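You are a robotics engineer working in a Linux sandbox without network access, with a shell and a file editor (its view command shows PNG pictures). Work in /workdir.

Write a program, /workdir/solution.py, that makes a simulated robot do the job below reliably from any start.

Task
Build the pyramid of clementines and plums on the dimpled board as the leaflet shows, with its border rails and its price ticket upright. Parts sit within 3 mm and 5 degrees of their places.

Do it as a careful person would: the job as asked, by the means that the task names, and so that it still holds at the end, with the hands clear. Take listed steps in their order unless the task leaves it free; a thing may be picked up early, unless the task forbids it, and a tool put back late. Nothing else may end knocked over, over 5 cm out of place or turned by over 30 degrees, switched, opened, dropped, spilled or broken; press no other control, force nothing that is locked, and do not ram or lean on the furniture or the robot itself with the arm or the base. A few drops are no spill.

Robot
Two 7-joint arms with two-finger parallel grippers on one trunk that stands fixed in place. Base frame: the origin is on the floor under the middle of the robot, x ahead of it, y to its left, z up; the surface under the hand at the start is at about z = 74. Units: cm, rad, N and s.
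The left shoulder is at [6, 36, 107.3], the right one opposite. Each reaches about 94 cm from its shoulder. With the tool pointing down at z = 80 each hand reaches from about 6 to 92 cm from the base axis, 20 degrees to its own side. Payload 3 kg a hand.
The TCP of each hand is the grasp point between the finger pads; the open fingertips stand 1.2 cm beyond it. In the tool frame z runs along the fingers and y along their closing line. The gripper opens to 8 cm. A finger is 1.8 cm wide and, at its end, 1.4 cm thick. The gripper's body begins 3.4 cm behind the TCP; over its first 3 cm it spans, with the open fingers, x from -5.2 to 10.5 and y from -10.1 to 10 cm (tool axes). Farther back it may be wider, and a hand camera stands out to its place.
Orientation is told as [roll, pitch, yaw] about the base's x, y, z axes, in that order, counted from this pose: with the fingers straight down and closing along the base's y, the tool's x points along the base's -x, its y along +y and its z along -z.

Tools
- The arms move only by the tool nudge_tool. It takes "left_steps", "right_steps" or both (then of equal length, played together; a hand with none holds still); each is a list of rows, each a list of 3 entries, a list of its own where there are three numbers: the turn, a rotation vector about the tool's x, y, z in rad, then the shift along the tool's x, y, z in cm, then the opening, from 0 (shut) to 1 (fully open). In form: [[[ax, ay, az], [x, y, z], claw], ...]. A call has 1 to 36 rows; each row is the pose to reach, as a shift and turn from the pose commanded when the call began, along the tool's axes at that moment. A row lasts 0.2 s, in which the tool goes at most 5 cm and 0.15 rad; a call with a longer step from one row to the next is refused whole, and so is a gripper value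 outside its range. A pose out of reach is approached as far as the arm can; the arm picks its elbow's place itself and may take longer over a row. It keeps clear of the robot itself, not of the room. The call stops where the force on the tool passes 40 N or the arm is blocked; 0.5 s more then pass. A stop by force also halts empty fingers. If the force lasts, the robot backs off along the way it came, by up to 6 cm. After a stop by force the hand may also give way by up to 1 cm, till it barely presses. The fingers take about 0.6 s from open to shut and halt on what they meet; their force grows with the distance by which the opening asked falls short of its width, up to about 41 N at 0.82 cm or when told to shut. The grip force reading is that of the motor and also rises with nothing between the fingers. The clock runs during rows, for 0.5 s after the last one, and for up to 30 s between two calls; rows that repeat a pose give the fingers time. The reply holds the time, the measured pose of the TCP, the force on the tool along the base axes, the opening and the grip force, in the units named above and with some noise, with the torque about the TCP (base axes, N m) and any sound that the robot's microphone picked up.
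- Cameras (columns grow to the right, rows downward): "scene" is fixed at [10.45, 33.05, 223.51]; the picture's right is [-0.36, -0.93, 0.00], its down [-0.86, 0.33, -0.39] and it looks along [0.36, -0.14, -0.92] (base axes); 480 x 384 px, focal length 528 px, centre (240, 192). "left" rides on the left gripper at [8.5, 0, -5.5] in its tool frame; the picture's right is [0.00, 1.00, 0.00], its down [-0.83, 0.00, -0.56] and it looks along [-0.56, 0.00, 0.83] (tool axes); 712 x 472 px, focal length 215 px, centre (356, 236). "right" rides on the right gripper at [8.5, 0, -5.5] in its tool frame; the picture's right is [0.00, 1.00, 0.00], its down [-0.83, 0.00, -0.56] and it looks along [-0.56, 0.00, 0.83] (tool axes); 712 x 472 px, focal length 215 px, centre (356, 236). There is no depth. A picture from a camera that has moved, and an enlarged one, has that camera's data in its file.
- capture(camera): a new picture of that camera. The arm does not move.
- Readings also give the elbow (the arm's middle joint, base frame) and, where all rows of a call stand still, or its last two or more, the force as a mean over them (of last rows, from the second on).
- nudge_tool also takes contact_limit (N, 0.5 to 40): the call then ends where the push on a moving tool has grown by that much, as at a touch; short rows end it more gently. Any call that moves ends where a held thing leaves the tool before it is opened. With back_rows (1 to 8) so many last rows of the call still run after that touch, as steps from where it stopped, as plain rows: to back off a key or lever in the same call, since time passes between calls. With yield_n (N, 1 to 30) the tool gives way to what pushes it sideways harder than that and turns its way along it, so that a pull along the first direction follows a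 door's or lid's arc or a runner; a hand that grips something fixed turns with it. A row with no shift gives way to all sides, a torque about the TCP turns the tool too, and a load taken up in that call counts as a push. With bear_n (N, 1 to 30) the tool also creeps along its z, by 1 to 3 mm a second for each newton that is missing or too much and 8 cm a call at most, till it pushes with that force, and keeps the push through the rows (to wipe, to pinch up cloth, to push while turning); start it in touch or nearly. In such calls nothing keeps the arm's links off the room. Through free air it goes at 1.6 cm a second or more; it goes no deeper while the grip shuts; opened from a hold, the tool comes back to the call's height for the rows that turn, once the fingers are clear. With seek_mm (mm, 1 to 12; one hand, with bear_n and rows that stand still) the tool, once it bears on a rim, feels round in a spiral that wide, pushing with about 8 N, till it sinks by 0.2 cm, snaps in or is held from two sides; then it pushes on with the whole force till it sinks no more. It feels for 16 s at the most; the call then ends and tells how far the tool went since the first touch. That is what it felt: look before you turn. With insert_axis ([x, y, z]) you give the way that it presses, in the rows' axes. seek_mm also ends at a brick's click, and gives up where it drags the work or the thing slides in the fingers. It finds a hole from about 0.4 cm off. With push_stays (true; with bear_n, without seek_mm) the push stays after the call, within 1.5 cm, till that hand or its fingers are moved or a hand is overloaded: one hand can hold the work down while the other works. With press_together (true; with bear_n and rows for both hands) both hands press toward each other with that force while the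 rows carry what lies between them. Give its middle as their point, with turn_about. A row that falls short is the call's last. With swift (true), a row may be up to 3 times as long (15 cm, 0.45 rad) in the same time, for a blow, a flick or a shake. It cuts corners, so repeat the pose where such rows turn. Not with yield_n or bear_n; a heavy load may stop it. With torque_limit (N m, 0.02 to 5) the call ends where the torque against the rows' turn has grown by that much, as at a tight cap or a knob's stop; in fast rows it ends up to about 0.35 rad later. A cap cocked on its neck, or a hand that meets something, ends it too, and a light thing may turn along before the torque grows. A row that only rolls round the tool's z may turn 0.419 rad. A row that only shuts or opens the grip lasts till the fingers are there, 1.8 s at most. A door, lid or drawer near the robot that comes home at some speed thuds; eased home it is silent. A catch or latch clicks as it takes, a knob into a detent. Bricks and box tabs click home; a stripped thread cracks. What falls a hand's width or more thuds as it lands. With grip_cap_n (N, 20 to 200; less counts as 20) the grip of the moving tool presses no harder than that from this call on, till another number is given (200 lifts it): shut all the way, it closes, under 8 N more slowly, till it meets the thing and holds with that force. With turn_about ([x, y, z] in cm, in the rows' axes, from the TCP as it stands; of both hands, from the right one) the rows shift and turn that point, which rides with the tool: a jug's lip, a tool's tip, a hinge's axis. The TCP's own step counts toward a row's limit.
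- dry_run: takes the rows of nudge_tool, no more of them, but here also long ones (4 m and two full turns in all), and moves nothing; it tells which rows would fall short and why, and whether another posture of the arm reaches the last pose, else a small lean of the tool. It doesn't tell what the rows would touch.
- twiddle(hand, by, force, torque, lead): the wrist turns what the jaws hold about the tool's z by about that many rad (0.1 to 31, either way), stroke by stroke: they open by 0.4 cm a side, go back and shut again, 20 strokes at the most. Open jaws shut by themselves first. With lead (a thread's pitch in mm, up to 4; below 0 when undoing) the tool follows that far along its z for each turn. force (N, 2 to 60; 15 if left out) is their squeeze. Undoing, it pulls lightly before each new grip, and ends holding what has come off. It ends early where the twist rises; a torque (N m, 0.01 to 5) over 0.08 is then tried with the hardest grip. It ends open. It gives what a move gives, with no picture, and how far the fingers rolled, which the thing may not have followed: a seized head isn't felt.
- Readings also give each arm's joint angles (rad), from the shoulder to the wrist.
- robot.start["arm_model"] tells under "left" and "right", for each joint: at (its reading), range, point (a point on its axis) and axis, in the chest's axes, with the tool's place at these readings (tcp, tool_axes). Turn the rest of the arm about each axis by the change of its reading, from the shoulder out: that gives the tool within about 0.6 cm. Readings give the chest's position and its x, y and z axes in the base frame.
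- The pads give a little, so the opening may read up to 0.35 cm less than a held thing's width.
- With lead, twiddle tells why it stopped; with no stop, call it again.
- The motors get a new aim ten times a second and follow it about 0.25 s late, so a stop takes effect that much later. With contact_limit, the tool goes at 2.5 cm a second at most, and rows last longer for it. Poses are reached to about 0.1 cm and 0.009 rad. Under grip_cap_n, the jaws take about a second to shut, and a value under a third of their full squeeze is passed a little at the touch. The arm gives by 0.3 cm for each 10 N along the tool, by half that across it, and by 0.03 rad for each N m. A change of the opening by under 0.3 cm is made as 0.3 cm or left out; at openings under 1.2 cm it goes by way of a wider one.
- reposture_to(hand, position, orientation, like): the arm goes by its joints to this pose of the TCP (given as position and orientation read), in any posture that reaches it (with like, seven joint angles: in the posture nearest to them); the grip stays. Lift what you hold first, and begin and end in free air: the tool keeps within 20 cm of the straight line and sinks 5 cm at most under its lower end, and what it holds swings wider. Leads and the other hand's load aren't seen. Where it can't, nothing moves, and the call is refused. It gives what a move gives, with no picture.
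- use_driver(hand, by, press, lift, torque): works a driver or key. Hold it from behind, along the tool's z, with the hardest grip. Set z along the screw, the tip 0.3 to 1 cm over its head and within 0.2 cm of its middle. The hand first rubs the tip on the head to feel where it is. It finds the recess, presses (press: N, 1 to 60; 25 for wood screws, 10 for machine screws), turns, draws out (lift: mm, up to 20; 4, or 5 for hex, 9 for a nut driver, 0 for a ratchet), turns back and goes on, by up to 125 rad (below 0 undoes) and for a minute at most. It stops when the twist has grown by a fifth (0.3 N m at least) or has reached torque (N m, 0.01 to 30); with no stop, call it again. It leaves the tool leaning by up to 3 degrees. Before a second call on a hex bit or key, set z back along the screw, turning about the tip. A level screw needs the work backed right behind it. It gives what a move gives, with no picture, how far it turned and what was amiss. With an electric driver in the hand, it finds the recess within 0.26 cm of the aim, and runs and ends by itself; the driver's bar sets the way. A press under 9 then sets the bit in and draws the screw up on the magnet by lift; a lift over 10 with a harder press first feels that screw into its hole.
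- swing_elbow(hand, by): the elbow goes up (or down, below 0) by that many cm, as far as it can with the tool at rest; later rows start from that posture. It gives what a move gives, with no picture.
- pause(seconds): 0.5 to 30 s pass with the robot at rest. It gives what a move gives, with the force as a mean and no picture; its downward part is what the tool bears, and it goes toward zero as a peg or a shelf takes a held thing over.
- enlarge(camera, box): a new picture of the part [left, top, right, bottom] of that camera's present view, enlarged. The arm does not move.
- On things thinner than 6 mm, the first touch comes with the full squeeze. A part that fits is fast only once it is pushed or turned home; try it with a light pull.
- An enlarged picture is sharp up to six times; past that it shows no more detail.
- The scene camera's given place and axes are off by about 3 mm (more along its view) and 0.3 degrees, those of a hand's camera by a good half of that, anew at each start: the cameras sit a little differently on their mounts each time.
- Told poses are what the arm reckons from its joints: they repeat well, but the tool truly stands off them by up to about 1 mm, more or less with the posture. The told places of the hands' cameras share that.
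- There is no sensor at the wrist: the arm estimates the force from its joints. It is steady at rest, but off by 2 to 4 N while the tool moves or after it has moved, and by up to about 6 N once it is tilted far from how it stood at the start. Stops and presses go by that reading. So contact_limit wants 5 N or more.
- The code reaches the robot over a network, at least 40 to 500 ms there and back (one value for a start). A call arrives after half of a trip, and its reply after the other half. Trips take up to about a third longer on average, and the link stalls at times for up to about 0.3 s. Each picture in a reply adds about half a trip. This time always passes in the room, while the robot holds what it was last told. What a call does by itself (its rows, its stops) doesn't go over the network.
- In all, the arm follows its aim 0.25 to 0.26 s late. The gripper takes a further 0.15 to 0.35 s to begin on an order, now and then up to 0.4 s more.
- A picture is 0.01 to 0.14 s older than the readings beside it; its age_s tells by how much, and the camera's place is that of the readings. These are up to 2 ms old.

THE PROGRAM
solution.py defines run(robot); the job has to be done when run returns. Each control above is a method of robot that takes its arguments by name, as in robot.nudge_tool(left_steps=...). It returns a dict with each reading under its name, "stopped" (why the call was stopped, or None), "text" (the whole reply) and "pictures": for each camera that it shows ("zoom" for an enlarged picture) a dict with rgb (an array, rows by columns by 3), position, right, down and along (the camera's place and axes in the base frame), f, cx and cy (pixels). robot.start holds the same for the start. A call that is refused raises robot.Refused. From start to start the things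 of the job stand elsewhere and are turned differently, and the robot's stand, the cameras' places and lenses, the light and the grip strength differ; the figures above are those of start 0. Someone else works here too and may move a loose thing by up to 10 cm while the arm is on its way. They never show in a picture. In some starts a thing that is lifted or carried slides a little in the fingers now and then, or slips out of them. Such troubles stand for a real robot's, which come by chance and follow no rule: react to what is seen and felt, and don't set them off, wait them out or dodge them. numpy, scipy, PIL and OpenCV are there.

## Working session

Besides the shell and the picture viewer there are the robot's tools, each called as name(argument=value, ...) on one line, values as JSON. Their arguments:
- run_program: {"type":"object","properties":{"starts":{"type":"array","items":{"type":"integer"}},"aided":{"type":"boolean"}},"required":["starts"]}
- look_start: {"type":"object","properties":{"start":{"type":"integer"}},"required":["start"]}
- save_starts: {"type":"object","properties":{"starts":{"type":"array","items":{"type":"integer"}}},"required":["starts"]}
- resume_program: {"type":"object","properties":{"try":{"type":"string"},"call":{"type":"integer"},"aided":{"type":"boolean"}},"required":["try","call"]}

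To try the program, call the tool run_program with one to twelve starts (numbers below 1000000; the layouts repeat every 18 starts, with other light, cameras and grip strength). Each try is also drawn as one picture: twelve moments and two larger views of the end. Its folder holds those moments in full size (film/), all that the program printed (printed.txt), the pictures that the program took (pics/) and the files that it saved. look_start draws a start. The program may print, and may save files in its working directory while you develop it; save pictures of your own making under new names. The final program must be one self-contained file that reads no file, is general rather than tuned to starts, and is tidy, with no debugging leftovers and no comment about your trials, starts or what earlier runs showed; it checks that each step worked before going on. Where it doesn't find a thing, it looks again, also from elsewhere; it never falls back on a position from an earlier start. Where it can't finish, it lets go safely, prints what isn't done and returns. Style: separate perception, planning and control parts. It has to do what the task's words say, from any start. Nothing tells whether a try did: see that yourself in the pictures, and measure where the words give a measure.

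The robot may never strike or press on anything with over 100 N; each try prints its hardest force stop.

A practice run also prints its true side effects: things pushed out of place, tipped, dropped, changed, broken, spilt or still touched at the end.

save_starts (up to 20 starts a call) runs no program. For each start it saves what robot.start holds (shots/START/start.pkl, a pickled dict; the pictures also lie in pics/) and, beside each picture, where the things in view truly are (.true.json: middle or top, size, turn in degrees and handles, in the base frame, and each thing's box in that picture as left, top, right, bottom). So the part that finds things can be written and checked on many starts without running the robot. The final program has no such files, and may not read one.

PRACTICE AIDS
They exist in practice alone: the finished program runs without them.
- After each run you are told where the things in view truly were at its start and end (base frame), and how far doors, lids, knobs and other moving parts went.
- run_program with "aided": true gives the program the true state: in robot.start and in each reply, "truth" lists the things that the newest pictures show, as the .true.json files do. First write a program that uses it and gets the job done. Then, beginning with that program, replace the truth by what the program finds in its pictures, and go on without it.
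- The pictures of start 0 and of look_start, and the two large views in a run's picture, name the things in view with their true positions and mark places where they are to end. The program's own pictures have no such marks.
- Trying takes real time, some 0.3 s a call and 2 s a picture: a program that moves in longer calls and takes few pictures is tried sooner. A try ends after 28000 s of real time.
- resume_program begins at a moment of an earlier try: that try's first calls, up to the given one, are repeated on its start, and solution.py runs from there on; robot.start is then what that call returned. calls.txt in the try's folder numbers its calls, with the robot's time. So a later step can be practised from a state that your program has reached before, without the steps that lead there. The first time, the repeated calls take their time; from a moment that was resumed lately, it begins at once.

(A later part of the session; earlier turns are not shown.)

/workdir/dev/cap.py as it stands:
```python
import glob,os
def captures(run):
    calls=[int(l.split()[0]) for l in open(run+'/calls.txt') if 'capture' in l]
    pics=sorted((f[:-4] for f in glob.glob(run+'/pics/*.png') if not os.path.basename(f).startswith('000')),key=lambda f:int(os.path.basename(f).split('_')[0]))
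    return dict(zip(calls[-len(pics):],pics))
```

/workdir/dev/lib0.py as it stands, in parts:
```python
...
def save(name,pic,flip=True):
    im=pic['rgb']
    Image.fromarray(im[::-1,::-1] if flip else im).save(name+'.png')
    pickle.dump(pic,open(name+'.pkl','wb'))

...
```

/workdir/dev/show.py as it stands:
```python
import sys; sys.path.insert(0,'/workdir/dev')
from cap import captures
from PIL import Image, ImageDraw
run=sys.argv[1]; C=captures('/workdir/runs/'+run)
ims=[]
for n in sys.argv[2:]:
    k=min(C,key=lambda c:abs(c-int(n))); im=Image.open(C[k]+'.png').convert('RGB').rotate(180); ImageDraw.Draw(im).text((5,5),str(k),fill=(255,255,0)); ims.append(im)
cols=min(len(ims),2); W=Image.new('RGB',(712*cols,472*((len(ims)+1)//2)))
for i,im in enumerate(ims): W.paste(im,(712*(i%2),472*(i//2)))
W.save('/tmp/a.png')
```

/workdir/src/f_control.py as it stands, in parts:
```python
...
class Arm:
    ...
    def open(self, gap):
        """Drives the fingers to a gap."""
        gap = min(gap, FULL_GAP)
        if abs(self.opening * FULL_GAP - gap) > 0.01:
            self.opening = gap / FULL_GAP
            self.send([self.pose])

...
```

```bash
cd /workdir && ls runs | tail -20 && wc -l src/*.py && awk -F'[][ ]' '$2>=395 && $2<=420' runs/031_start52/log.txt | cut -c1-260 | head -80
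```

```text
026_start31
026_start32
026_start33
026_start34
026_start37
026_start38
027_start34
028_start30
028_start35
028_start36
028_start39
028_start40
028_start41
028_start42
028_start43
028_start44
028_start52
029_start44
030_start52
031_start52
   294 src/a_model.py
   361 src/b_vision.py
   306 src/c_search.py
   207 src/d_scene.py
   465 src/e_plan.py
    96 src/f_control.py
   520 src/g_task.py
  2249 total
[396 831]   held 0.67 [-0.01 -0.01  0.  ] [-0.02 -0.11 -0.01]
[398 836]   lowered [ 0.05 -0.06  0.13]
[399 836]   held 0.67 [-0.03  0.04 -0.02] [-0.06 -0.39 -0.01]
[399 836]   board 0.79 [ 0.03 -0.05 -0.01] -0.03
[399 836]   seated [0.08 0.08 0.12] 0.3
[406 844]   lean 0.28
[406 844]   sits ticket 0.73 0.63 0.04 0.99
[406 844] == placed 19 setbacks 0 missing 0
[414 869]   sits white rail 0.97 0.86 0.27 0.41
[414 869]   sits white rail 0.97 0.97 0.19 0.59
[414 869]   sits ticket 0.69 0.0 0.01 8.58
[414 869] lost ticket [43.69  1.01 76.37]
[414 869] == placed 18 setbacks 0 missing 1
[417 880] found []
[417 880]   upright 0.13 0.0
[417 880]   upright 0.01 0.0
[417 880]   upright 0.07 0.13
[417 880]   upright 0.1 0.09
[417 880]   flat 1.35 0.87 [44.47  0.27 76.44] -88.63 0.83
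```

```bash
cd /workdir && cat src/g_task.py
```

```text
# ======================================================================================================
# The task
# ======================================================================================================

MOST_SETBACKS, MOST_ROUNDS = 8, 70
AIMS = [(0, 0), (0, -0.08), (0, 0.08), (0.12, 0), (-0.12, 0), (0.1, -0.15), (-0.1, 0.15), (-0.1, -0.15), (0.1, 0.15)]


class Unable(Exception):
    """The job cannot be carried on."""


class Job:
    def __init__(self, robot):
        self.arms = [Arm(robot, side) for side in (1, -1)]
        self.scene = Scene()
        self.failed, self.vacated = [], []
        self.setbacks, self.pulled, self.swivelled, self.given_up_on = 0, 0.0, False, 0

    # ---- getting about -------------------------------------------------------------------------------

    def go(self, arm, stance):
        """Goes to a stance by a free route, feeling its way where that runs close to the wall."""
        space = self.scene.space()
        load = arm.load.solids_at(arm.load.hold) if arm.load else []
        route = space.route(arm.side, arm.stance, stance, arm.gap, load)
        if route is None:
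            note("no route", arm.stance, stance)
            return False
        for goal in route:
            start = arm.stance
            if space.near_wall(arm.side, start, goal, arm.gap, load):
                if not arm.move([goal], contact_limit=1.5 * TOUCH_FORCE):
                    return False
            elif not arm.move([goal]):
                return False
        return True

    def park(self, arm):
        rest = np.array([36.0, 42.0 * arm.side, 108.0, 0, 0, 0])
        return arm.near(rest, 3, 0.3) or self.go(arm, rest)

    def travel(self, arm, stance):
        """Goes to a stance once the other arm is out of the way."""
        return all(self.park(other) for other in self.arms if other is not arm) and self.go(arm, stance)

    def bias(self, arm):
        return preference(arm.stance, self.failed)

    # ---- looking round -------------------------------------------------------------------------------

    def view_of(self, point, height=20.0, yaw=0.0):
        """A view of a point of the table, from the nearest place above it where the hand is clear of the leaflet."""
        table, arm = self.scene.table.pose, next((arm for arm in self.arms if arm.load), self.arms[int(point[1] < 0)])
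        x, y, _ = table.into(point)
        x = np.clip(x - 3, -TABLE_HALF[0], table.into(self.scene.leaflet.pose.p)[0] - 8)
        stance = np.array([*table.out((x, np.clip(y, -50, 50), height)), yaw, -0.2, 0])
        while ease(arm.side, stance[None])[0] < 1 and norm(stance[:2] - [40, 30 * arm.side]) > 2:
            stance[:2] += unit([40, 30 * arm.side] - stance[:2])
        if self.travel(arm, stance) and not arm.load:
            arm.open(FULL_GAP)
        self.still_holds(arm)
        return arm.look()

    def overview(self):
        """A view of each half of the table."""
        views = []
        for arm in self.arms:
            x, y, _ = self.scene.table.pose.out((-6, 34 * arm.side, 0))
            self.go(arm, np.array([x, y, TABLE_Z + 33, 0, -0.25, 0]))
            views.append(arm.look())
        return views

    def survey(self):
        scene, views = self.scene, []
        for x, y, z in ((38, 28, 112), (32, 36, 118), (36, 22, 122)):
            for arm in self.arms:
                arm.move([np.array([x, y * arm.side, z, 0, 0, 0.0])])
                views.append(arm.look())
            if scene.find_setting(views):
                break
        else:
            raise Unable("the table and the leaflet were not found")
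        views += self.overview()
        self.search_board(scene.locate_board(views)[1].p)
        near = [view for arm in self.arms for view in self.calibrate(arm)]
        scene.refine_setting(views + near)
        scene.discover(views)
        note("survey", scene.table.pose.p, scene.leaflet.pose.p, scene.board.pose.p, np.degrees(scene.board.pose.yaw), "missing", scene.missing())

    def calibrate(self, arm):
        """Looks at the board with the hand turned three ways, which tells how its camera sits."""
        views = []
        for yaw in np.radians((45, -30, -105)):
            x, y, _ = self.scene.board.pose.p
            self.travel(arm, np.array([x - 2, y + 3 * arm.side, TABLE_Z + 17, arm.side * yaw, 0, 0]))
            views.append(arm.look())
        calibrate(arm.camera, self.scene.board, views, self.scene.things)
        note("calibrated", arm.camera.offset[:3], np.degrees(arm.camera.offset[3:]), self.scene.board.pose.p)
        return views

    def search_board(self, around=None):
        """Looks for the board from high enough to see all of it; it may have been moved."""
        around = self.scene.board.pose.p if around is None else around
        for x, y, height in ((0, 0, 22), (-4, 12, 20), (-4, -12, 20), (-6, 0, 28), (0, 30, 26), (0, -30, 26)):
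            if self.scene.find_board(self.view_of(around + [x, y, 0], height)):
                return
        raise Unable("the board was not found")

    def search(self):
        """Looks for the missing parts: where one was last seen, on the board, and then all over the table."""
        scene = self.scene
        points = [scene.board.pose.p] + [scene.table.pose.out((x, y, 0)) for x, y in (
            (-12, 25), (12, 30), (12, 50), (-12, 48), (-12, -25), (12, -30), (12, -50), (-12, -48), (-20, 0))]
        if scene.last_seen is not None:
            points = [scene.last_seen] + sorted(points, key=lambda point: norm(point - scene.last_seen))
        for point in points:
            view = self.view_of(point)
            if norm((point - scene.board.pose.p)[:2]) < 12 and scene.track_board(view):
                scene.inspect([view])
            scene.track_loose(view)
            scene.discover([view])
            if not scene.missing():
                break
        self.given_up_on = scene.missing()

    def inspect(self):
        """Checks from both sides that all that was placed is still there."""
        board = self.scene.board.pose.p
        views = [self.view_of(board + Y * aside - X * 4, 19) for aside in (8, -8)]
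        if not all([self.scene.track_board(view) for view in views]):
            self.search_board()
        self.scene.inspect(views)

    # ---- taking a part -------------------------------------------------------------------------------

    def choose(self, things, target):
        """The one of the things that is easiest to bring to the target, the arm for it, and the move that takes it."""
        options = []
        for thing in sorted(things, key=lambda thing: norm(thing.pose.p - target.p)):
            for arm in sorted(self.arms, key=lambda arm: -arm.side * (thing.pose.p[1] + target.p[1] / 2)):
                move = plan_take(self.scene.space(thing), arm.side, thing, target, self.bias(arm))
                if move:
                    options.append((move.cost, thing, arm, move))
                    break
            if options and options[-1][0] < 1.5:
                break
        return min(options, key=lambda option: option[0])[1:] if options else None

    def enter(self, arm, move):
        """Brings the open hand to the gate of a move."""
        if not arm.near(move.gate, 2.5, 0.4) and not self.travel(arm, move.way[0]):
            return False
        arm.open(move.gap)
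        if len(move.way) > 1:
            return arm.creep(move.gate, 1.5 * TOUCH_FORCE) < 0.5
        return arm.near(move.gate, 0.2, 0.02) or arm.move([move.gate])

    def leave(self, arm, move):
        for stance in move.way[::-1]:
            if not (arm.creep(stance, 2 * TOUCH_FORCE) < 1.0 if len(move.way) > 1 else arm.move([stance])):
                return

    def grip(self, arm, thing, move):
        """Goes from the gate down to a part and shuts the fingers on it; if that fails, opens them and goes back."""
        deeper = SKIM * thing.flat
        if arm.creep(drawn_back(move.stance, -deeper)) < 0.35 + deeper and arm.shut(thing):
            note("  gripped", arm.gap, arm.squeeze, arm.pose.p - move.stance[:3])
            return True
        note("  grip failed", arm.gap, arm.pose.p - move.stance[:3])
        self.failed.append(move.stance)
        if arm.gap < 0.4 * thing.width:
            self.scene.felt_nothing(thing)
        arm.open(move.gap)
        self.leave(arm, move)
        return False

    def finds(self, arm, thing):
        """Brings the thing's pose up to date from the hand's view, and tells whether it is still about there."""
        if thing.place:
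            return self.scene.track_board(arm.look())
        self.scene.track_loose(arm.look(), thing, max(0.7 - 0.1 * self.setbacks, 0.4))
        return thing in self.scene.things

    def seize(self, arm, thing, move, replan):
        """Looks at the thing from close by, in case it is not quite where it was, and grips it.  replan gives a new
        move from the last one.  Returns the move that has gripped it."""
        for _ in range(3):
            note(" seize", thing.kind, show(move))
            if not self.enter(arm, move):
                self.failed.append(move.stance)
                return None
            last, move = move, self.finds(arm, thing) and replan(move)
            if move and arm.near(move.gate, 1.2, 0.15):
                return move if self.enter(arm, move) and self.grip(arm, thing, move) else None
            if len(last.way) > 1:
                self.leave(arm, last)
            if not move:
                break
        return None

    def take(self, arm, thing, target, move):
        """Lifts a part that is to go to the target."""
        scene = self.scene
        move = self.seize(arm, thing, move, lambda last: plan_take(scene.space(thing), arm.side, thing, target, self.bias(arm), last))
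        if not move:
            return False
        if thing.kind in RAILS and not scene.on_board(thing):
            self.vacated.append(thing.pose)
        arm.load, thing.hold = thing, move.hold.shifted(-Y * move.hold.p[1])
        if (arm.pose @ thing.hold).R[:, 0] @ thing.pose.R[:, 0] < 0:
            thing.roll = -thing.roll % 4
        if thing.kind in FRUITS and norm(move.stance[4:]) > 0.1:
            arm.move([moved(arm.stance, 0.6 * Z)])
        self.leave(arm, move)
        return self.still_holds(arm)

    def stand_up(self, giver):
        """A rail or the ticket that has rolled over changes hands until it is held from above.
        Returns the hand that has it last."""
        plank = giver.load
        while plank.roll:
            self.scene.track_held(plank, giver.look())
            taker = self.arms[int(giver.side > 0)]
            stance, move, roll = plan_hand_over(giver.side, plank)
            note(" hand over", plank.roll, roll, show(move))
            arrived = self.travel(giver, stance)
            if not (self.still_holds(giver) and arrived and self.go(taker, move.way[0])):
                break
            taker.open(move.gap)
            if not (taker.move([move.gate]) and self.grip(taker, Thing(plank.kind, plank.pose, roll), move)):
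                taker.move([move.way[0]])
                self.still_holds(giver)
                break
            giver.open(plank.width + 2.0)
            giver.move([drawn_back(stance, 20)])
            giver.load, taker.load, plank.hold, plank.roll, giver = None, plank, move.hold, roll, taker
        return giver

    def drag(self, arm, move, end):
        """Draws what the fingers have gripped over the table, lets go and rises.  Returns the hand's motion."""
        start = arm.pose
        arm.creep(end, 2.5 * TOUCH_FORCE)
        motion = arm.pose @ start.inv()
        arm.open(min(move.gap, arm.gap + 2.0))
        arm.move([moved(arm.stance, Z * APPROACH)])
        return motion

    def still_holds(self, arm):
        if arm.load and not arm.holds(arm.load):
            arm.load.pose = arm.pose @ arm.load.hold
            self.scene.forget(arm.load)
            arm.load = None
            arm.wait(2.0)
        return bool(arm.load)

    # ---- putting a part down -------------------------------------------------------------------------

    def line_up(self, arm, goal):
        """Holds the part right above a pose on the board, as the camera sees both.  Returns the move that puts it there."""
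        scene, thing, seen = self.scene, arm.load, False
        for _ in range(6):
            move = plan_put(scene.space(), arm.side, thing, thing.hold, scene.board.pose @ goal, preference(arm.stance))
            if not move or seen and arm.near(move.gate, *((1.0, 0.05) if thing.kind in FRUITS else (0.25, 0.01))):
                return move
            note(" put", goal.p, show(move))
            arrived = arm.move([move.gate]) if arm.near(move.gate, 1.0, 0.1) else self.travel(arm, move.gate)
            if not self.still_holds(arm):
                return None
            if arrived:
                view = arm.look()
                seen = scene.track_held(thing, view) or thing.kind in FRUITS
                if not scene.track_board(view):
                    seen = False
                    self.search_board()
                    if not arm.load:
                        return None
        return None

    def lower(self, arm, move, place):
        """Lowers the part from the gate, and tells whether it has gone into its place."""
        thing = arm.load
        arm.move([moved(move.gate, -0.3 * Z)])
        short = arm.creep(move.stance, speed=CREEP_SPEED / (1 if thing.kind in FRUITS else 2))
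        if short > 0.15: note("  lowered", arm.pose.p - move.stance[:3])
        if not self.still_holds(arm) or short > 0.4:
            return False
        if thing.kind in FRUITS:
            return True
        view = arm.look()
        if not (self.scene.track_held(thing, view) and self.scene.track_board(view)):
            return False
        distance, angle = place.miss(self.scene.board, thing.pose)
        note("  seated", ((self.scene.board.pose @ place.pose).inv() @ thing.pose).p, np.degrees(angle))
        return distance < 0.6 and angle < np.radians(3)

    def let_go(self, arm, gap):
        arm.load.pose, arm.load.hold, arm.load = arm.pose @ arm.load.hold, None, None
        arm.open(gap)

    def steady(self, arm, ticket):
        """The ticket may tip over within the play of its slot.  Almost shut about its top, the fingers bring it upright
        and keep it so while they rise.  Returns the view from above it."""
        stance, gap = arm.stance, arm.gap
        for _ in range(3):
            arm.creep(stance)
            arm.open(2 * ticket.width)
            arm.creep(drawn_back(stance, 2.2))
            arm.open(gap)
            arm.move([drawn_back(stance, APPROACH)])
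            view = arm.look()
            self.scene.track_board(view)
            seen = self.scene.seen_at(ticket.place, [view], ticket)[0]
            note("  lean", np.degrees(seen.pose.tilt))
            if seen.pose.tilt < np.radians(3):
                break
        return view

    def put(self, arm, place):
        """Puts the held part in its place, and looks whether it stays there.  It may still be held if that fails."""
        scene, thing, first_hold = self.scene, arm.load, arm.load.hold
        for aside in AIMS[:2] if thing.kind in FRUITS else AIMS:
            move = self.line_up(arm, place.pose @ Pose((*aside, 0)))
            if not move or any(aside) and (first_hold.inv() @ thing.hold).tilt > 0.3:
                return False
            if self.lower(arm, move, place):
                break
            if not arm.load:
                return False
            arm.move([moved(arm.stance, Z * (move.gate[2] - arm.pose.p[2]))])
            if not self.still_holds(arm):
                return False
        else:
            return False
        self.let_go(arm, move.gap)
        scene.seat(thing, place)
        if thing.kind == "ticket":
            view = self.steady(arm, thing)
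        else:
            arm.move([drawn_back(arm.stance, APPROACH)])
            view = arm.look()
            scene.track_board(view)
        if not scene.sits(place, [view], thing):
            scene.forget(thing)
        return thing in scene.things

    def set_down(self, arm, poses):
        """Puts the held part down at the first of the poses that can be reached; failing that, right below the hand."""
        thing = arm.load
        for pose in poses:
            move = plan_put(self.scene.space(), arm.side, thing, thing.hold, pose, preference(arm.stance))
            if move and self.travel(arm, move.gate):
                goal = move.stance
                break
            if not self.still_holds(arm):
                return
        else:
            goal = moved(arm.stance, Z * (TABLE_Z + FINGER_TIP - arm.pose.p[2]))
        arm.creep(goal)
        if self.still_holds(arm):
            self.let_go(arm, thing.width + 1.0)
            arm.move([drawn_back(arm.stance, APPROACH)])

    def free_spots(self, thing):
        """Poses for a part at the spots that rails were taken from and that are still free, the roomiest first."""
        def room(spot):
            return min(Thing(thing.kind, spot, thing.roll).gap_to(other) for other in self.scene.things if other is not thing)

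        spots = [Pose(spot.p + Z * FRUIT_R * (thing.kind in FRUITS), spot.R) for spot in self.vacated]
        return sorted((spot for spot in spots if room(spot) > 0.7), key=room, reverse=True)

    # ---- building ------------------------------------------------------------------------------------

    def make_room(self):
        """The hand is too wide to work close to the leaflet, so the board is drawn a little away from it by its
        nearest rail.  A part that it would hem in is moved first.  Tells whether anything had to be done."""
        scene = self.scene
        pull = plan_pull(scene.table, scene.leaflet, scene.board, scene.empty(PLACES), LONGEST_PULL - self.pulled)
        handles = [rail for rail in scene.placed() if rail.kind in RAILS and (rail.pose.p - scene.board.pose.p) @ unit(pull) > 7]
        if not handles:
            return False
        note("pull", pull)
        after = Thing("board", scene.board.pose.shifted(pull))

        def hemmed_in(thing):
            return thing.gap_to(after) < min(0.6 if thing.kind in FRUITS else 2.2, thing.gap_to(scene.board) - 0.3)

        for thing in filter(hemmed_in, scene.loose()):
            spots = [spot for spot in self.free_spots(thing) if not hemmed_in(Thing(thing.kind, spot, thing.roll))]
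            if spots:
                choice = self.choose([thing], spots[0])
                if choice and self.take(choice[1], thing, spots[0], choice[2]):
                    self.set_down(choice[1], spots)
                return True
        self.draw_board(handles[0], pull)
        return True

    def draw_board(self, rail, pull):
        scene = self.scene
        choice = self.choose([rail], rail.pose)
        if not choice:
            return
        _, arm, move = choice
        move = self.seize(arm, rail, move, lambda _: plan_take(scene.space(rail), arm.side, rail, rail.pose, self.bias(arm)))
        if move:
            shift = (self.drag(arm, move, moved(arm.stance, pull)).out(rail.pose.p) - rail.pose.p) * [1, 1, 0]
            self.pulled += norm(shift)
            scene.move_board(scene.board.pose.shifted(shift))
        if not scene.track_board(arm.look()):
            self.search_board()

    def swivel(self, ticket, holder):
        """Gets the ticket's holder a little way off the wall.  Tells whether there was a way to try that."""
        def plan(arm):
            return plan_swivel(self.scene.space(ticket, holder), arm.side, ticket, holder, self.bias(arm))

        arm = self.arms[int(ticket.pose.p[1] < 0)]
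        move = plan(arm)
        if not move:
            return False
        move = self.seize(arm, ticket, move, lambda _: plan(arm))
        if move:
            self.swivelled = True
            self.drag(arm, move, move.end)
            end = arm.pose @ move.hold
            carry(ticket, [holder], Pose.level(*end.p[:2], ticket.pose.p[2], ticket.pose.yaw + wrap(end.yaw - ticket.pose.yaw, np.pi)))
            self.finds(arm, ticket)
        return True

    def slide(self, ticket):
        """Draws a flat ticket to where it can be pinched.  Tells whether there was a way to try that."""
        scene, arm = self.scene, self.arms[int(ticket.pose.p[1] < 0)]
        view = self.view_of(ticket.pose.p + 3 * X, 18)
        move = plan_slide(scene.space(ticket), arm.side, ticket, lambda points: tray_share(view, points, scene.things), self.bias(arm))
        if not move or not self.enter(arm, move):
            return False
        note(" slide", move.stance, move.end - move.stance)
        arm.creep(moved(move.stance, -Z * 2 * SKIM))
        arm.wipe((move.end - move.stance)[:3])
        arm.move([moved(arm.stance, Z * APPROACH)])
        scene.forget(ticket)
        scene.last_seen, self.failed = arm.pose.p, []
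        return True

    def free_ticket(self, ticket, choice):
        """Moves a ticket that is hard to take where it is.  Tells whether that was tried."""
        hard = not choice or choice[2].cost > 6
        if ticket.flat:
            return (hard or ticket.pose.tilt > 0.1 or len(self.failed) > 1) and self.slide(ticket)
        return hard and not self.swivelled and any(self.swivel(ticket, holder) for holder in self.scene.holders_of(ticket))

    def next_place(self):
        """The nearest empty place of the first step that is not complete."""
        for step in STEPS:
            if self.scene.empty(step):
                return min(self.scene.empty(step), key=lambda place: self.scene.board.pose.out(place.pose.p)[0])
        return None

    def fill(self, place):
        """Brings a part to a place.  One that has come to lie on the board is taken before any other."""
        scene, target = self.scene, self.scene.board.pose @ place.pose
        things = scene.loose(place.kind)
        choice = self.choose([thing for thing in things if scene.on_board(thing)], target) or self.choose(things, target)
        if place.kind == "ticket" and things and self.free_ticket(things[0], choice):
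            return False
        if not choice:
            raise Unable("no %s %s" % (place.kind, "can be taken" if things else "was found"))
        thing, arm, move = choice
        if not self.take(arm, thing, target, move):
            return False
        origin, arm = thing.pose, self.stand_up(arm)
        if arm.load and not thing.roll and self.put(arm, place):
            return True
        if arm.load:
            self.failed.append(move.stance)
            self.set_down(arm, [origin] + self.free_spots(thing))
            self.inspect()
        return False

    def build(self):
        scene = self.scene
        for _ in range(MOST_ROUNDS):
            checkpoint(self)
            place = self.next_place()
            if scene.missing() > self.given_up_on or place and not scene.loose(place.kind):
                self.search()
                place = self.next_place()
            if not place:
                self.inspect()
                if not self.next_place():
                    return
            elif self.setbacks < 5 and self.make_room() or not self.fill(place):
                self.setbacks += 1
                if self.setbacks > MOST_SETBACKS:
                    raise Unable("the %s could not be put in its place" % place.kind)
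            else:
                self.setbacks, self.failed = 0, []
        raise Unable("parts keep leaving their places")

    def finish(self):
        """Lets go of anything that is still held, and takes the hands away."""
        for arm in self.arms:
            if arm.load:
                self.set_down(arm, self.free_spots(arm.load))
            if self.scene.leaflet and self.park(arm):
                arm.open(FULL_GAP)


def run(robot):
    job = Job(robot)
    try:
        if not restore(job):
            job.survey()
        job.build()
        print("The pyramid is built.")
    except (Unable, robot.Refused) as reason:
        print("Not finished: %s.  Still to be placed: %s." % (reason, ", ".join(place.kind for place in job.scene.empty(PLACES))))
    job.finish()
```

```bash
cd /workdir && sed -n '395,420p' runs/031_start52/calls.txt | cut -c1-220; ls runs/031_start52 runs/031_start52/pics | tail -50; python3 dev/show.py 031_start52 399 406 411 414
```

```text
395 831.3 s nudge_tool
396 831.3 s capture
397 832.5 s nudge_tool
398 836.2 s nudge_tool
399 836.3 s capture
400 838.1 s nudge_tool
401 838.9 s nudge_tool
402 840.0 s nudge_tool
403 842.0 s nudge_tool
404 843.1 s nudge_tool
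405 844.3 s nudge_tool
406 844.3 s capture
407 850.5 s nudge_tool
408 855.6 s nudge_tool
409 856.8 s nudge_tool
410 856.8 s capture
411 862.0 s nudge_tool
412 867.4 s nudge_tool
413 868.9 s nudge_tool
414 869.0 s capture
415 874.8 s nudge_tool
416 880.5 s nudge_tool
417 880.5 s capture
418 884.5 s nudge_tool
419 884.6 s capture
420 891.5 s nudge_tool
runs/031_start52:
calls.txt
film
film.png
log.txt
looks.pkl
pics
printed.txt
solution.py
state_360.pkl
state_371.pkl
state_406.pkl
state_414.pkl

runs/031_start52/pics:
413_left.json
413_left.png
415_left.json
415_left.png
425_left.json
425_left.png
428_left.json
428_left.png
433_left.json
433_left.png
446_right.json
446_right.png
448_right.json
448_right.png
451_right.json
451_right.png
458_right.json
458_right.png
463_left.json
463_left.png
467_right.json
467_right.png
470_left.json
470_left.png
472_left.json
472_left.png
```

```bash
cd /workdir && cat src/a_model.py src/f_control.py
```

```text
"""Builds the fruit pyramid of the leaflet: green rails, white rails, nine clementines, four plums,
one clementine and the price ticket.  Lengths are in cm, angles in rad, places in the base frame."""
import functools
import itertools

import cv2
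import numpy as np
from scipy.ndimage import gaussian_filter1d
from scipy.optimize import least_squares
from scipy.signal import find_peaks
from scipy.sparse.csgraph import dijkstra
from scipy.spatial.transform import Rotation

# ======================================================================================================
# Model: poses, the shapes of the things and of the hand
# ======================================================================================================

X, Y, Z = np.eye(3)
FINGERS_DOWN = np.diag([-1.0, 1.0, -1.0])


def turn(vector):
    return Rotation.from_rotvec(vector).as_matrix()


def rotation_vector(axes):
    return Rotation.from_matrix(axes).as_rotvec()


def unit(v):
    return v / (np.linalg.norm(v, axis=-1, keepdims=True) + 1e-12)


def norm(v):
    return np.linalg.norm(v, axis=-1)


def ramp(x, zero, one):
    return np.clip((x - zero) / (one - zero), 0.0, 1.0)


def wrap(angle, period=2 * np.pi):
    return (angle + period / 2) % period - period / 2


class Pose:
    def __init__(self, p=(0, 0, 0), axes=None):
        self.p = np.array(p, float)
        self.R = np.eye(3) if axes is None else 1.5 * axes - 0.5 * axes @ axes.T @ axes  # kept orthonormal

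    @staticmethod
    def level(x, y, z, yaw=0.0):
        return Pose((x, y, z), turn(Z * yaw))

    def __matmul__(self, other):
        return Pose(self.R @ other.p + self.p, self.R @ other.R)

    def inv(self):
        return Pose(-self.R.T @ self.p, self.R.T)

    def out(self, points):
        return np.asarray(points, float) @ self.R.T + self.p

    def into(self, points):
        return (np.asarray(points, float) - self.p) @ self.R

    def shifted(self, shift):
        return Pose(self.p + shift, self.R)

    def changed(self, twist):
        """Shifted by twist[:3] and turned by twist[3:], both along its own axes."""
        return self @ Pose(twist[:3], turn(twist[3:]))

    def levelled(self):
        return Pose.level(*self.p, self.yaw)

    @property
    def yaw(self):
        return float(np.arctan2(self.R[1, 0], self.R[0, 0]))

    @property
    def tilt(self):
        return float(np.arccos(np.clip(self.R[2, 2], -1, 1)))


@functools.lru_cache(None)
def unit_wire(*counts):
    edges = [np.roll(np.stack(np.broadcast_arrays(np.linspace(-1, 1, count), a, b), 1), axis, 1)
             for axis, count in enumerate(counts) for a in (-1, 1) for b in (-1, 1)]
    return np.unique(np.concatenate(edges), axis=0)


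class Box:
    def __init__(self, pose, half):
        self.pose, self.half = pose, np.array(half, float)

    @staticmethod
    def span(x, y, z):
        low, high = np.array([sorted(x), sorted(y), sorted(z)], float).T
        return Box(Pose((low + high) / 2), (high - low) / 2)

    def placed(self, pose):
        return Box(pose @ self.pose, self.half)

    def wire(self, step):
        """Points along the twelve edges."""
        return self.pose.out(self.half * unit_wire(*(2 * self.half / step + 2).astype(int)))

    def probes(self, step=999):
        """Points, and a radius, that stand for the solid where it pokes into another.  A sheet does so with its edges."""
        return self.wire(min(step, 2.0) if self.half.min() < 0.3 else step), 0

    def distance(self, points):
        x, y, z = np.moveaxis(np.abs(self.pose.into(points)) - self.half, -1, 0)
        outside = np.sqrt(np.maximum(x, 0) ** 2 + np.maximum(y, 0) ** 2 + np.maximum(z, 0) ** 2)
        return outside + np.minimum(np.maximum(np.maximum(x, y), z), 0)

    def hides(self, eye, points, grow):
        start, half = self.pose.into(eye), self.half + grow
        ray = self.pose.into(points) - start
        ray = np.where(np.abs(ray) < 1e-9, 1e-9, ray)
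        a, b = (-half - start) / ray, (half - start) / ray
        enter, leave = np.minimum(a, b).max(-1), np.maximum(a, b).min(-1)
        return (enter < leave) & (enter < 1) & (leave > 0)


class Ball:
    def __init__(self, centre, radius):
        self.centre, self.radius = np.array(centre, float), radius

    def placed(self, pose):
        return Ball(pose.out(self.centre), self.radius)

    def probes(self, step=None):
        return self.centre[None], self.radius

    def distance(self, points):
        return norm(points - self.centre) - self.radius

    def hides(self, eye, points, grow):
        ray = points - eye
        t = np.clip((ray @ (self.centre - eye)) / (ray * ray).sum(-1), 0, 1)
        return norm(eye + ray * t[..., None] - self.centre) < self.radius + grow


TABLE_Z = 74.0
TABLE_HALF, TABLE_THICK = (24.5, 60.0), 2.2
FRUIT_R = 2.47

# The board's frame: on the table under the middle dimple, x along the slot, y away from the slot.
BOARD_X, BOARD_Y, BOARD_TOP = (-11.2, 11.2), (-13.8, 11.2), 2.2
DIMPLE_PITCH, DIMPLE_R = 5.6, 1.28
PEG_AT, PEG_R, PEG_TOP = 9.4, 0.4, 5.5
SLOT_Y, SLOT_HALF, SLOT_BLOCK_HALF, SLOT_TOP, SLOT_FLOOR = -12.8, (4.07, 0.23), (4.8, 0.8), 3.4, 2.4

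# A rail's, the ticket's and its holder's frame: in the middle of the foot, x along the length.
RAIL_HALF, RAIL_BODY, RAIL_SIDE, RAIL_TOP, HOLE_R = 10.6, 8.3, 1.0, 2.8, 0.46
TICKET_HALF, TICKET_TOP, TICKET_FOOT = (4.0, 0.17), 5.0, 0.6
TEXT_LINES, BLANK_LINES = (2.05, 3.9), (0.6, 1.1, 3.0, 4.7)
HOLDER_HALF, HOLDER_TOP, TRAY_TOP = (5.0, 2.0), 1.5, 1.2

# The leaflet's frame: in the middle of its front foot, x towards the wall.
LEAFLET_HALF, LEAFLET_SLANT, LEAFLET_LEAN, LEAFLET_DEPTH = 21.05, 30.3, np.radians(20), 14.6
LEAFLET_FACE = Pose((0, 0, 0.2), turn(Y * LEAFLET_LEAN))

FRUITS = ("clementine", "plum")
RAILS = ("green rail", "white rail")
WIDTH = {"green rail": 2 * RAIL_SIDE, "white rail": 2 * RAIL_SIDE, "ticket": 2 * TICKET_HALF[1],
         "clementine": 2 * FRUIT_R, "plum": 2 * FRUIT_R}
HEIGHT = {"green rail": RAIL_TOP, "white rail": RAIL_TOP, "ticket": TICKET_TOP}
DIMPLES = DIMPLE_PITCH * np.array(list(itertools.product((-1, 0, 1), repeat=2)), float)
PEGS = PEG_AT * np.array(list(itertools.product((-1, 1), repeat=2)), float)


def both(half):
    return -half, half


def rail_solids(tab):
    return [Box.span(both(RAIL_BODY), both(RAIL_SIDE), (0, RAIL_TOP)), Box.span(both(RAIL_HALF), both(RAIL_SIDE), tab)]


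SOLIDS = {
    "table": [],
    "board": [Box.span(BOARD_X, BOARD_Y, (0, BOARD_TOP)),
              Box.span(both(SLOT_BLOCK_HALF[0]), SLOT_Y + np.array(both(SLOT_BLOCK_HALF[1])), (0, SLOT_TOP))]
    + [Box(Pose((x, y, PEG_TOP / 2)), (PEG_R, PEG_R, PEG_TOP / 2)) for x, y in PEGS],
    "green rail": rail_solids((0, RAIL_TOP / 2)),
    "white rail": rail_solids((RAIL_TOP / 2, RAIL_TOP)),
    "ticket": [Box.span(both(TICKET_HALF[0]), both(TICKET_HALF[1]), (0, TICKET_TOP))],
    "holder": [Box.span(both(HOLDER_HALF[0]), both(HOLDER_HALF[1]), (0, HOLDER_TOP))],
    "leaflet": [Box.span((0, 0.5), both(LEAFLET_HALF), (0, LEAFLET_SLANT)).placed(LEAFLET_FACE),
                Box.span((7.0, LEAFLET_DEPTH), both(13.0), (0, 18.5))],
    "clementine": [Ball((0, 0, 0), FRUIT_R)],
    "plum": [Ball((0, 0, 0), FRUIT_R)],
}


def height_of(kind, roll):
    """How high a rail or the ticket is once it has rolled over by so many quarter turns."""
    return (WIDTH if roll % 2 else HEIGHT)[kind]


def rolled(kind, roll):
    """From the upright frame to the frame of the foot that it has then."""
    return Pose(Z * height_of(kind, roll) / 2, turn(X * roll * np.pi / 2)) @ Pose(-Z * HEIGHT[kind] / 2)


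class Thing:
    """It may sit in a place, or have a hold: its pose in a tool's frame.  One that has fallen may have a roll."""

    def __init__(self, kind, pose, roll=0):
        self.kind, self.pose, self.roll = kind, pose, roll
        self.place = self.hold = None

    @property
    def width(self):
        return height_of(self.kind, self.roll + 1)

    @property
    def height(self):
        return height_of(self.kind, self.roll)

    @property
    def flat(self):
        return self.kind == "ticket" and self.roll % 2 == 1

    def solids_at(self, pose):
        return [solid.placed(pose @ rolled(self.kind, self.roll) if self.roll else pose) for solid in SOLIDS[self.kind]]

    @property
    def solids(self):
        return self.solids_at(self.pose)

    def gap_to(self, other):
        return min(solid.distance(points).min() - radius
                   for points, radius in (own.probes(1.0) for own in self.solids) for solid in other.solids)


def solids_of(things, but=None):
    return [solid for thing in things if thing is not but for solid in thing.solids]


class Place:
    """Where a part belongs, in the board's frame."""

    def __init__(self, kind, pose):
        self.kind, self.pose = kind, pose

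    def miss(self, board, pose):
        """By what distance and angle a part at a pose is off this place; either of its ends may lie either way."""
        off = (board.pose @ self.pose).inv() @ pose
        return norm(off.p), 0.0 if self.kind in FRUITS else max(off.tilt, abs(wrap(off.yaw, np.pi)))


def leaflet_steps():
    """The places of each step of the leaflet, in its order.  The clementines beside the middles of the rails come
    first, since the fingers need the corners empty for them."""
    first = BOARD_TOP + np.sqrt(FRUIT_R ** 2 - DIMPLE_R ** 2)
    rise = np.sqrt((2 * FRUIT_R) ** 2 - DIMPLE_PITCH ** 2 / 2)
    pockets = itertools.product(both(DIMPLE_PITCH / 2), repeat=2)
    return [[Place("green rail", Pose((0, y, BOARD_TOP))) for y in both(PEG_AT)],
            [Place("white rail", Pose.level(x, 0, BOARD_TOP, np.pi / 2)) for x in both(PEG_AT)],
            [Place("clementine", Pose((x, y, first))) for x, y in DIMPLES if (x == 0) != (y == 0)],
            [Place("clementine", Pose((x, y, first))) for x, y in DIMPLES if (x == 0) == (y == 0)],
            [Place("plum", Pose((x, y, first + rise))) for x, y in pockets],
            [Place("clementine", Pose((0, 0, first + 2 * rise)))],
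            [Place("ticket", Pose((0, SLOT_Y, SLOT_FLOOR)))]]


STEPS = leaflet_steps()
PLACES = [place for step in STEPS for place in step]

# The hand, in the tool frame, and the arm.
CAMERA_MOUNT = Pose((8.5, 0, -5.47), np.array([[0, 1, 0], [-0.8268, 0, -0.5625], [-0.5625, 0, 0.8268]]).T)
FULL_GAP, FINGER_TIP = 8.0, 1.25
HAND_BODY = [Box.span(both(2.1), both(9.4), (-4.3, -3.3)), Box.span(both(2.2), both(10.1), (-11.0, -4.2))]
HAND_OUTLINE = Box.span(both(2.1), both(10.1), (-11.0, -4.0))
HAND_FITTINGS = [Box.span(both(1.6), both(9.3), (-13.6, -11.0)), Box.span((-5.3, 0), both(1.8), (-8.2, -4.3)),
                 Box.span((0, 8.0), both(0.7), (-10.0, -6.6)),
                 Box.span(both(1.7), both(1.3), (-2.5, 0.05)).placed(CAMERA_MOUNT)]
SHOULDER = np.array([6.0, 36.0, 107.3])
WRIST_BACK, WRIST_ASIDE, STRETCH, WRIST_TURN = 20.7, 8.8, (23.0, 71.0), np.radians((-197, 107))


def finger_solids(gap):
    """The fingers in the tool frame: the pad, and the shank that leads outwards from it."""
    parts = []
    for side in (-1, 1):
        inner = gap / 2
        parts.append(Box.span(both(0.9), (side * inner, side * (inner + 1.4)), (-0.6, FINGER_TIP)))
        knee = Pose((0, side * (inner + 1.4), 0.2), turn(X * side * 0.42))
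        parts.append(Box.span(both(1.05), (0, -side * 1.1), (-3.7, 0)).placed(knee))
    return parts


# ======================================================================================================
# Control: moving one arm
# ======================================================================================================

ROW_TIME, ROWS_PER_CALL = 0.2, 30
TRAVEL_SPEED, CREEP_SPEED = 9.0, 2.4
TOUCH_FORCE, LEAST_SQUEEZE, PINCH = 8.0, 1.5, 0.54


class Arm:
    def __init__(self, robot, side):
        self.robot, self.side, self.name = robot, side, "left" if side > 0 else "right"
        self.read(robot.start)
        self.camera, self.opening, self.load = Camera(), 1.0, None

    def read(self, reply):
        axes = Rotation.from_euler("xyz", reply[self.name + "_orientation"]).as_matrix() @ FINGERS_DOWN
        self.pose, self.gap = Pose(reply[self.name + "_position"], axes), reply[self.name + "_finger_gap"]
        self.squeeze = reply[self.name + "_finger_force"]

    @property
    def stance(self):
        return stance_of(self.side, self.pose)

    def near(self, stance, distance=0.5, angle=0.05):
        off = self.stance - stance
        return norm(off[:3]) < distance and norm(off[3:]) < angle

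    def send(self, poses, **options):
        """Plays rows to these poses and tells whether they ran to their end."""
        steps = [self.pose.inv() @ pose for pose in poses]
        rows = [[rotation_vector(step.R).tolist(), step.p.tolist(), self.opening] for step in steps]
        reply = self.robot.nudge_tool(**{self.name + "_steps": rows}, **options)
        self.read(reply)
        trace(self, reply, poses[-1])
        if reply["stopped"]:
            self.wait(1.5)
        return not reply["stopped"]

    def wait(self, seconds):
        self.read(self.robot.pause(seconds=seconds))

    def move(self, stances, **options):
        """Goes through the stances in straight lines, slowing down at each, and tells whether it got there."""
        rows, here = [], self.stance
        for stance in stances:
            count = len(between(here, stance, TRAVEL_SPEED * ROW_TIME, 0.085)) + 1
            shares = np.arange(1, count + 1) / count
            rows += list(here + np.outer(shares ** 2 * (3 - 2 * shares), stance - here))
            here = stance
        for part in np.array_split(np.array(rows), -(-len(rows) // ROWS_PER_CALL)):
            if not self.send([stance_pose(row) for row in part], **options) or not self.near(part[-1], 1.5, 0.1):
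                return False
        return True

    def creep(self, stance, limit=TOUCH_FORCE, speed=CREEP_SPEED):
        """Goes to a stance close by, ever more slowly, and stops at a touch.  Returns by how much it fell short."""
        here = self.stance
        count = len(between(here, stance, speed * ROW_TIME / 1.5, 0.025))
        rows = here + np.outer(np.sin(np.arange(1, count + 1) / count * np.pi / 2), stance - here)
        for part in np.array_split(rows, -(-count // ROWS_PER_CALL)):
            if not self.send([stance_pose(row) for row in part], contact_limit=limit):
                break
        return norm(self.pose.p - stance[:3])

    def wipe(self, shift):
        """Draws the fingertips slowly over what they touch, bearing on it."""
        count = int(norm(shift) / (CREEP_SPEED * ROW_TIME / 1.5)) + 1
        shares = np.clip(np.arange(-2, count + 1) / count, 0, 1)
        self.send([self.pose.shifted(share * shift) for share in shares], bear_n=0.75 * TOUCH_FORCE)

    def open(self, gap):
        """Drives the fingers to a gap."""
        gap = min(gap, FULL_GAP)
        if abs(self.opening * FULL_GAP - gap) > 0.01:
            self.opening = gap / FULL_GAP
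            self.send([self.pose])

    def shut(self, thing):
        """Grips a part, and tells whether it is there.  In the shut jaws fruit would bruise and a ticket held by its
        edges might buckle, so these are only pinched."""
        self.open(thing.width - PINCH if thing.kind in FRUITS or thing.flat else 0.0)
        if not self.holds(thing):
            self.wait(1.0)
        return self.holds(thing)

    def holds(self, thing):
        return 0.4 * thing.width < self.gap < thing.width + 0.35 and self.squeeze > LEAST_SQUEEZE

    def look(self):
        if self.load:
            self.load.pose = self.pose @ self.load.hold
        picture = self.robot.capture(camera=self.name)["pictures"][self.name]
        return View(picture, self.camera, self.pose, self.gap)
```

```bash
cd /workdir && cat dev/show.py; python3 - <<'E'
from PIL import Image
import glob
fs=['451_right','458_right','463_left','467_right','470_left','472_left']
ims=[Image.open('runs/031_start52/pics/%s.png'%f).convert('RGB') for f in fs]
W,H=ims[0].size
o=Image.new('RGB',(W*2,H*3))
for i,im in enumerate(ims): o.paste(im,((i%2)*W,(i//2)*H))
o.save('/tmp/b.png')
E
cat runs/031_start52/printed.txt | tail -20
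```

```text
import sys; sys.path.insert(0,'/workdir/dev')
from cap import captures
from PIL import Image, ImageDraw
run=sys.argv[1]; C=captures('/workdir/runs/'+run)
ims=[]
for n in sys.argv[2:]:
    k=min(C,key=lambda c:abs(c-int(n))); im=Image.open(C[k]+'.png').convert('RGB').rotate(180); ImageDraw.Draw(im).text((5,5),str(k),fill=(255,255,0)); ims.append(im)
cols=min(len(ims),2); W=Image.new('RGB',(712*cols,472*((len(ims)+1)//2)))
for i,im in enumerate(ims): W.paste(im,(712*(i%2),472*(i//2)))
W.save('/tmp/a.png')
[371 772] lost ticket [77.55 32.72 74.08]
[414 869] lost ticket [43.69  1.01 76.37]
Not finished: no ticket can be taken.  Still to be placed: ticket.
SUMMARY 420 calls 892 s
```

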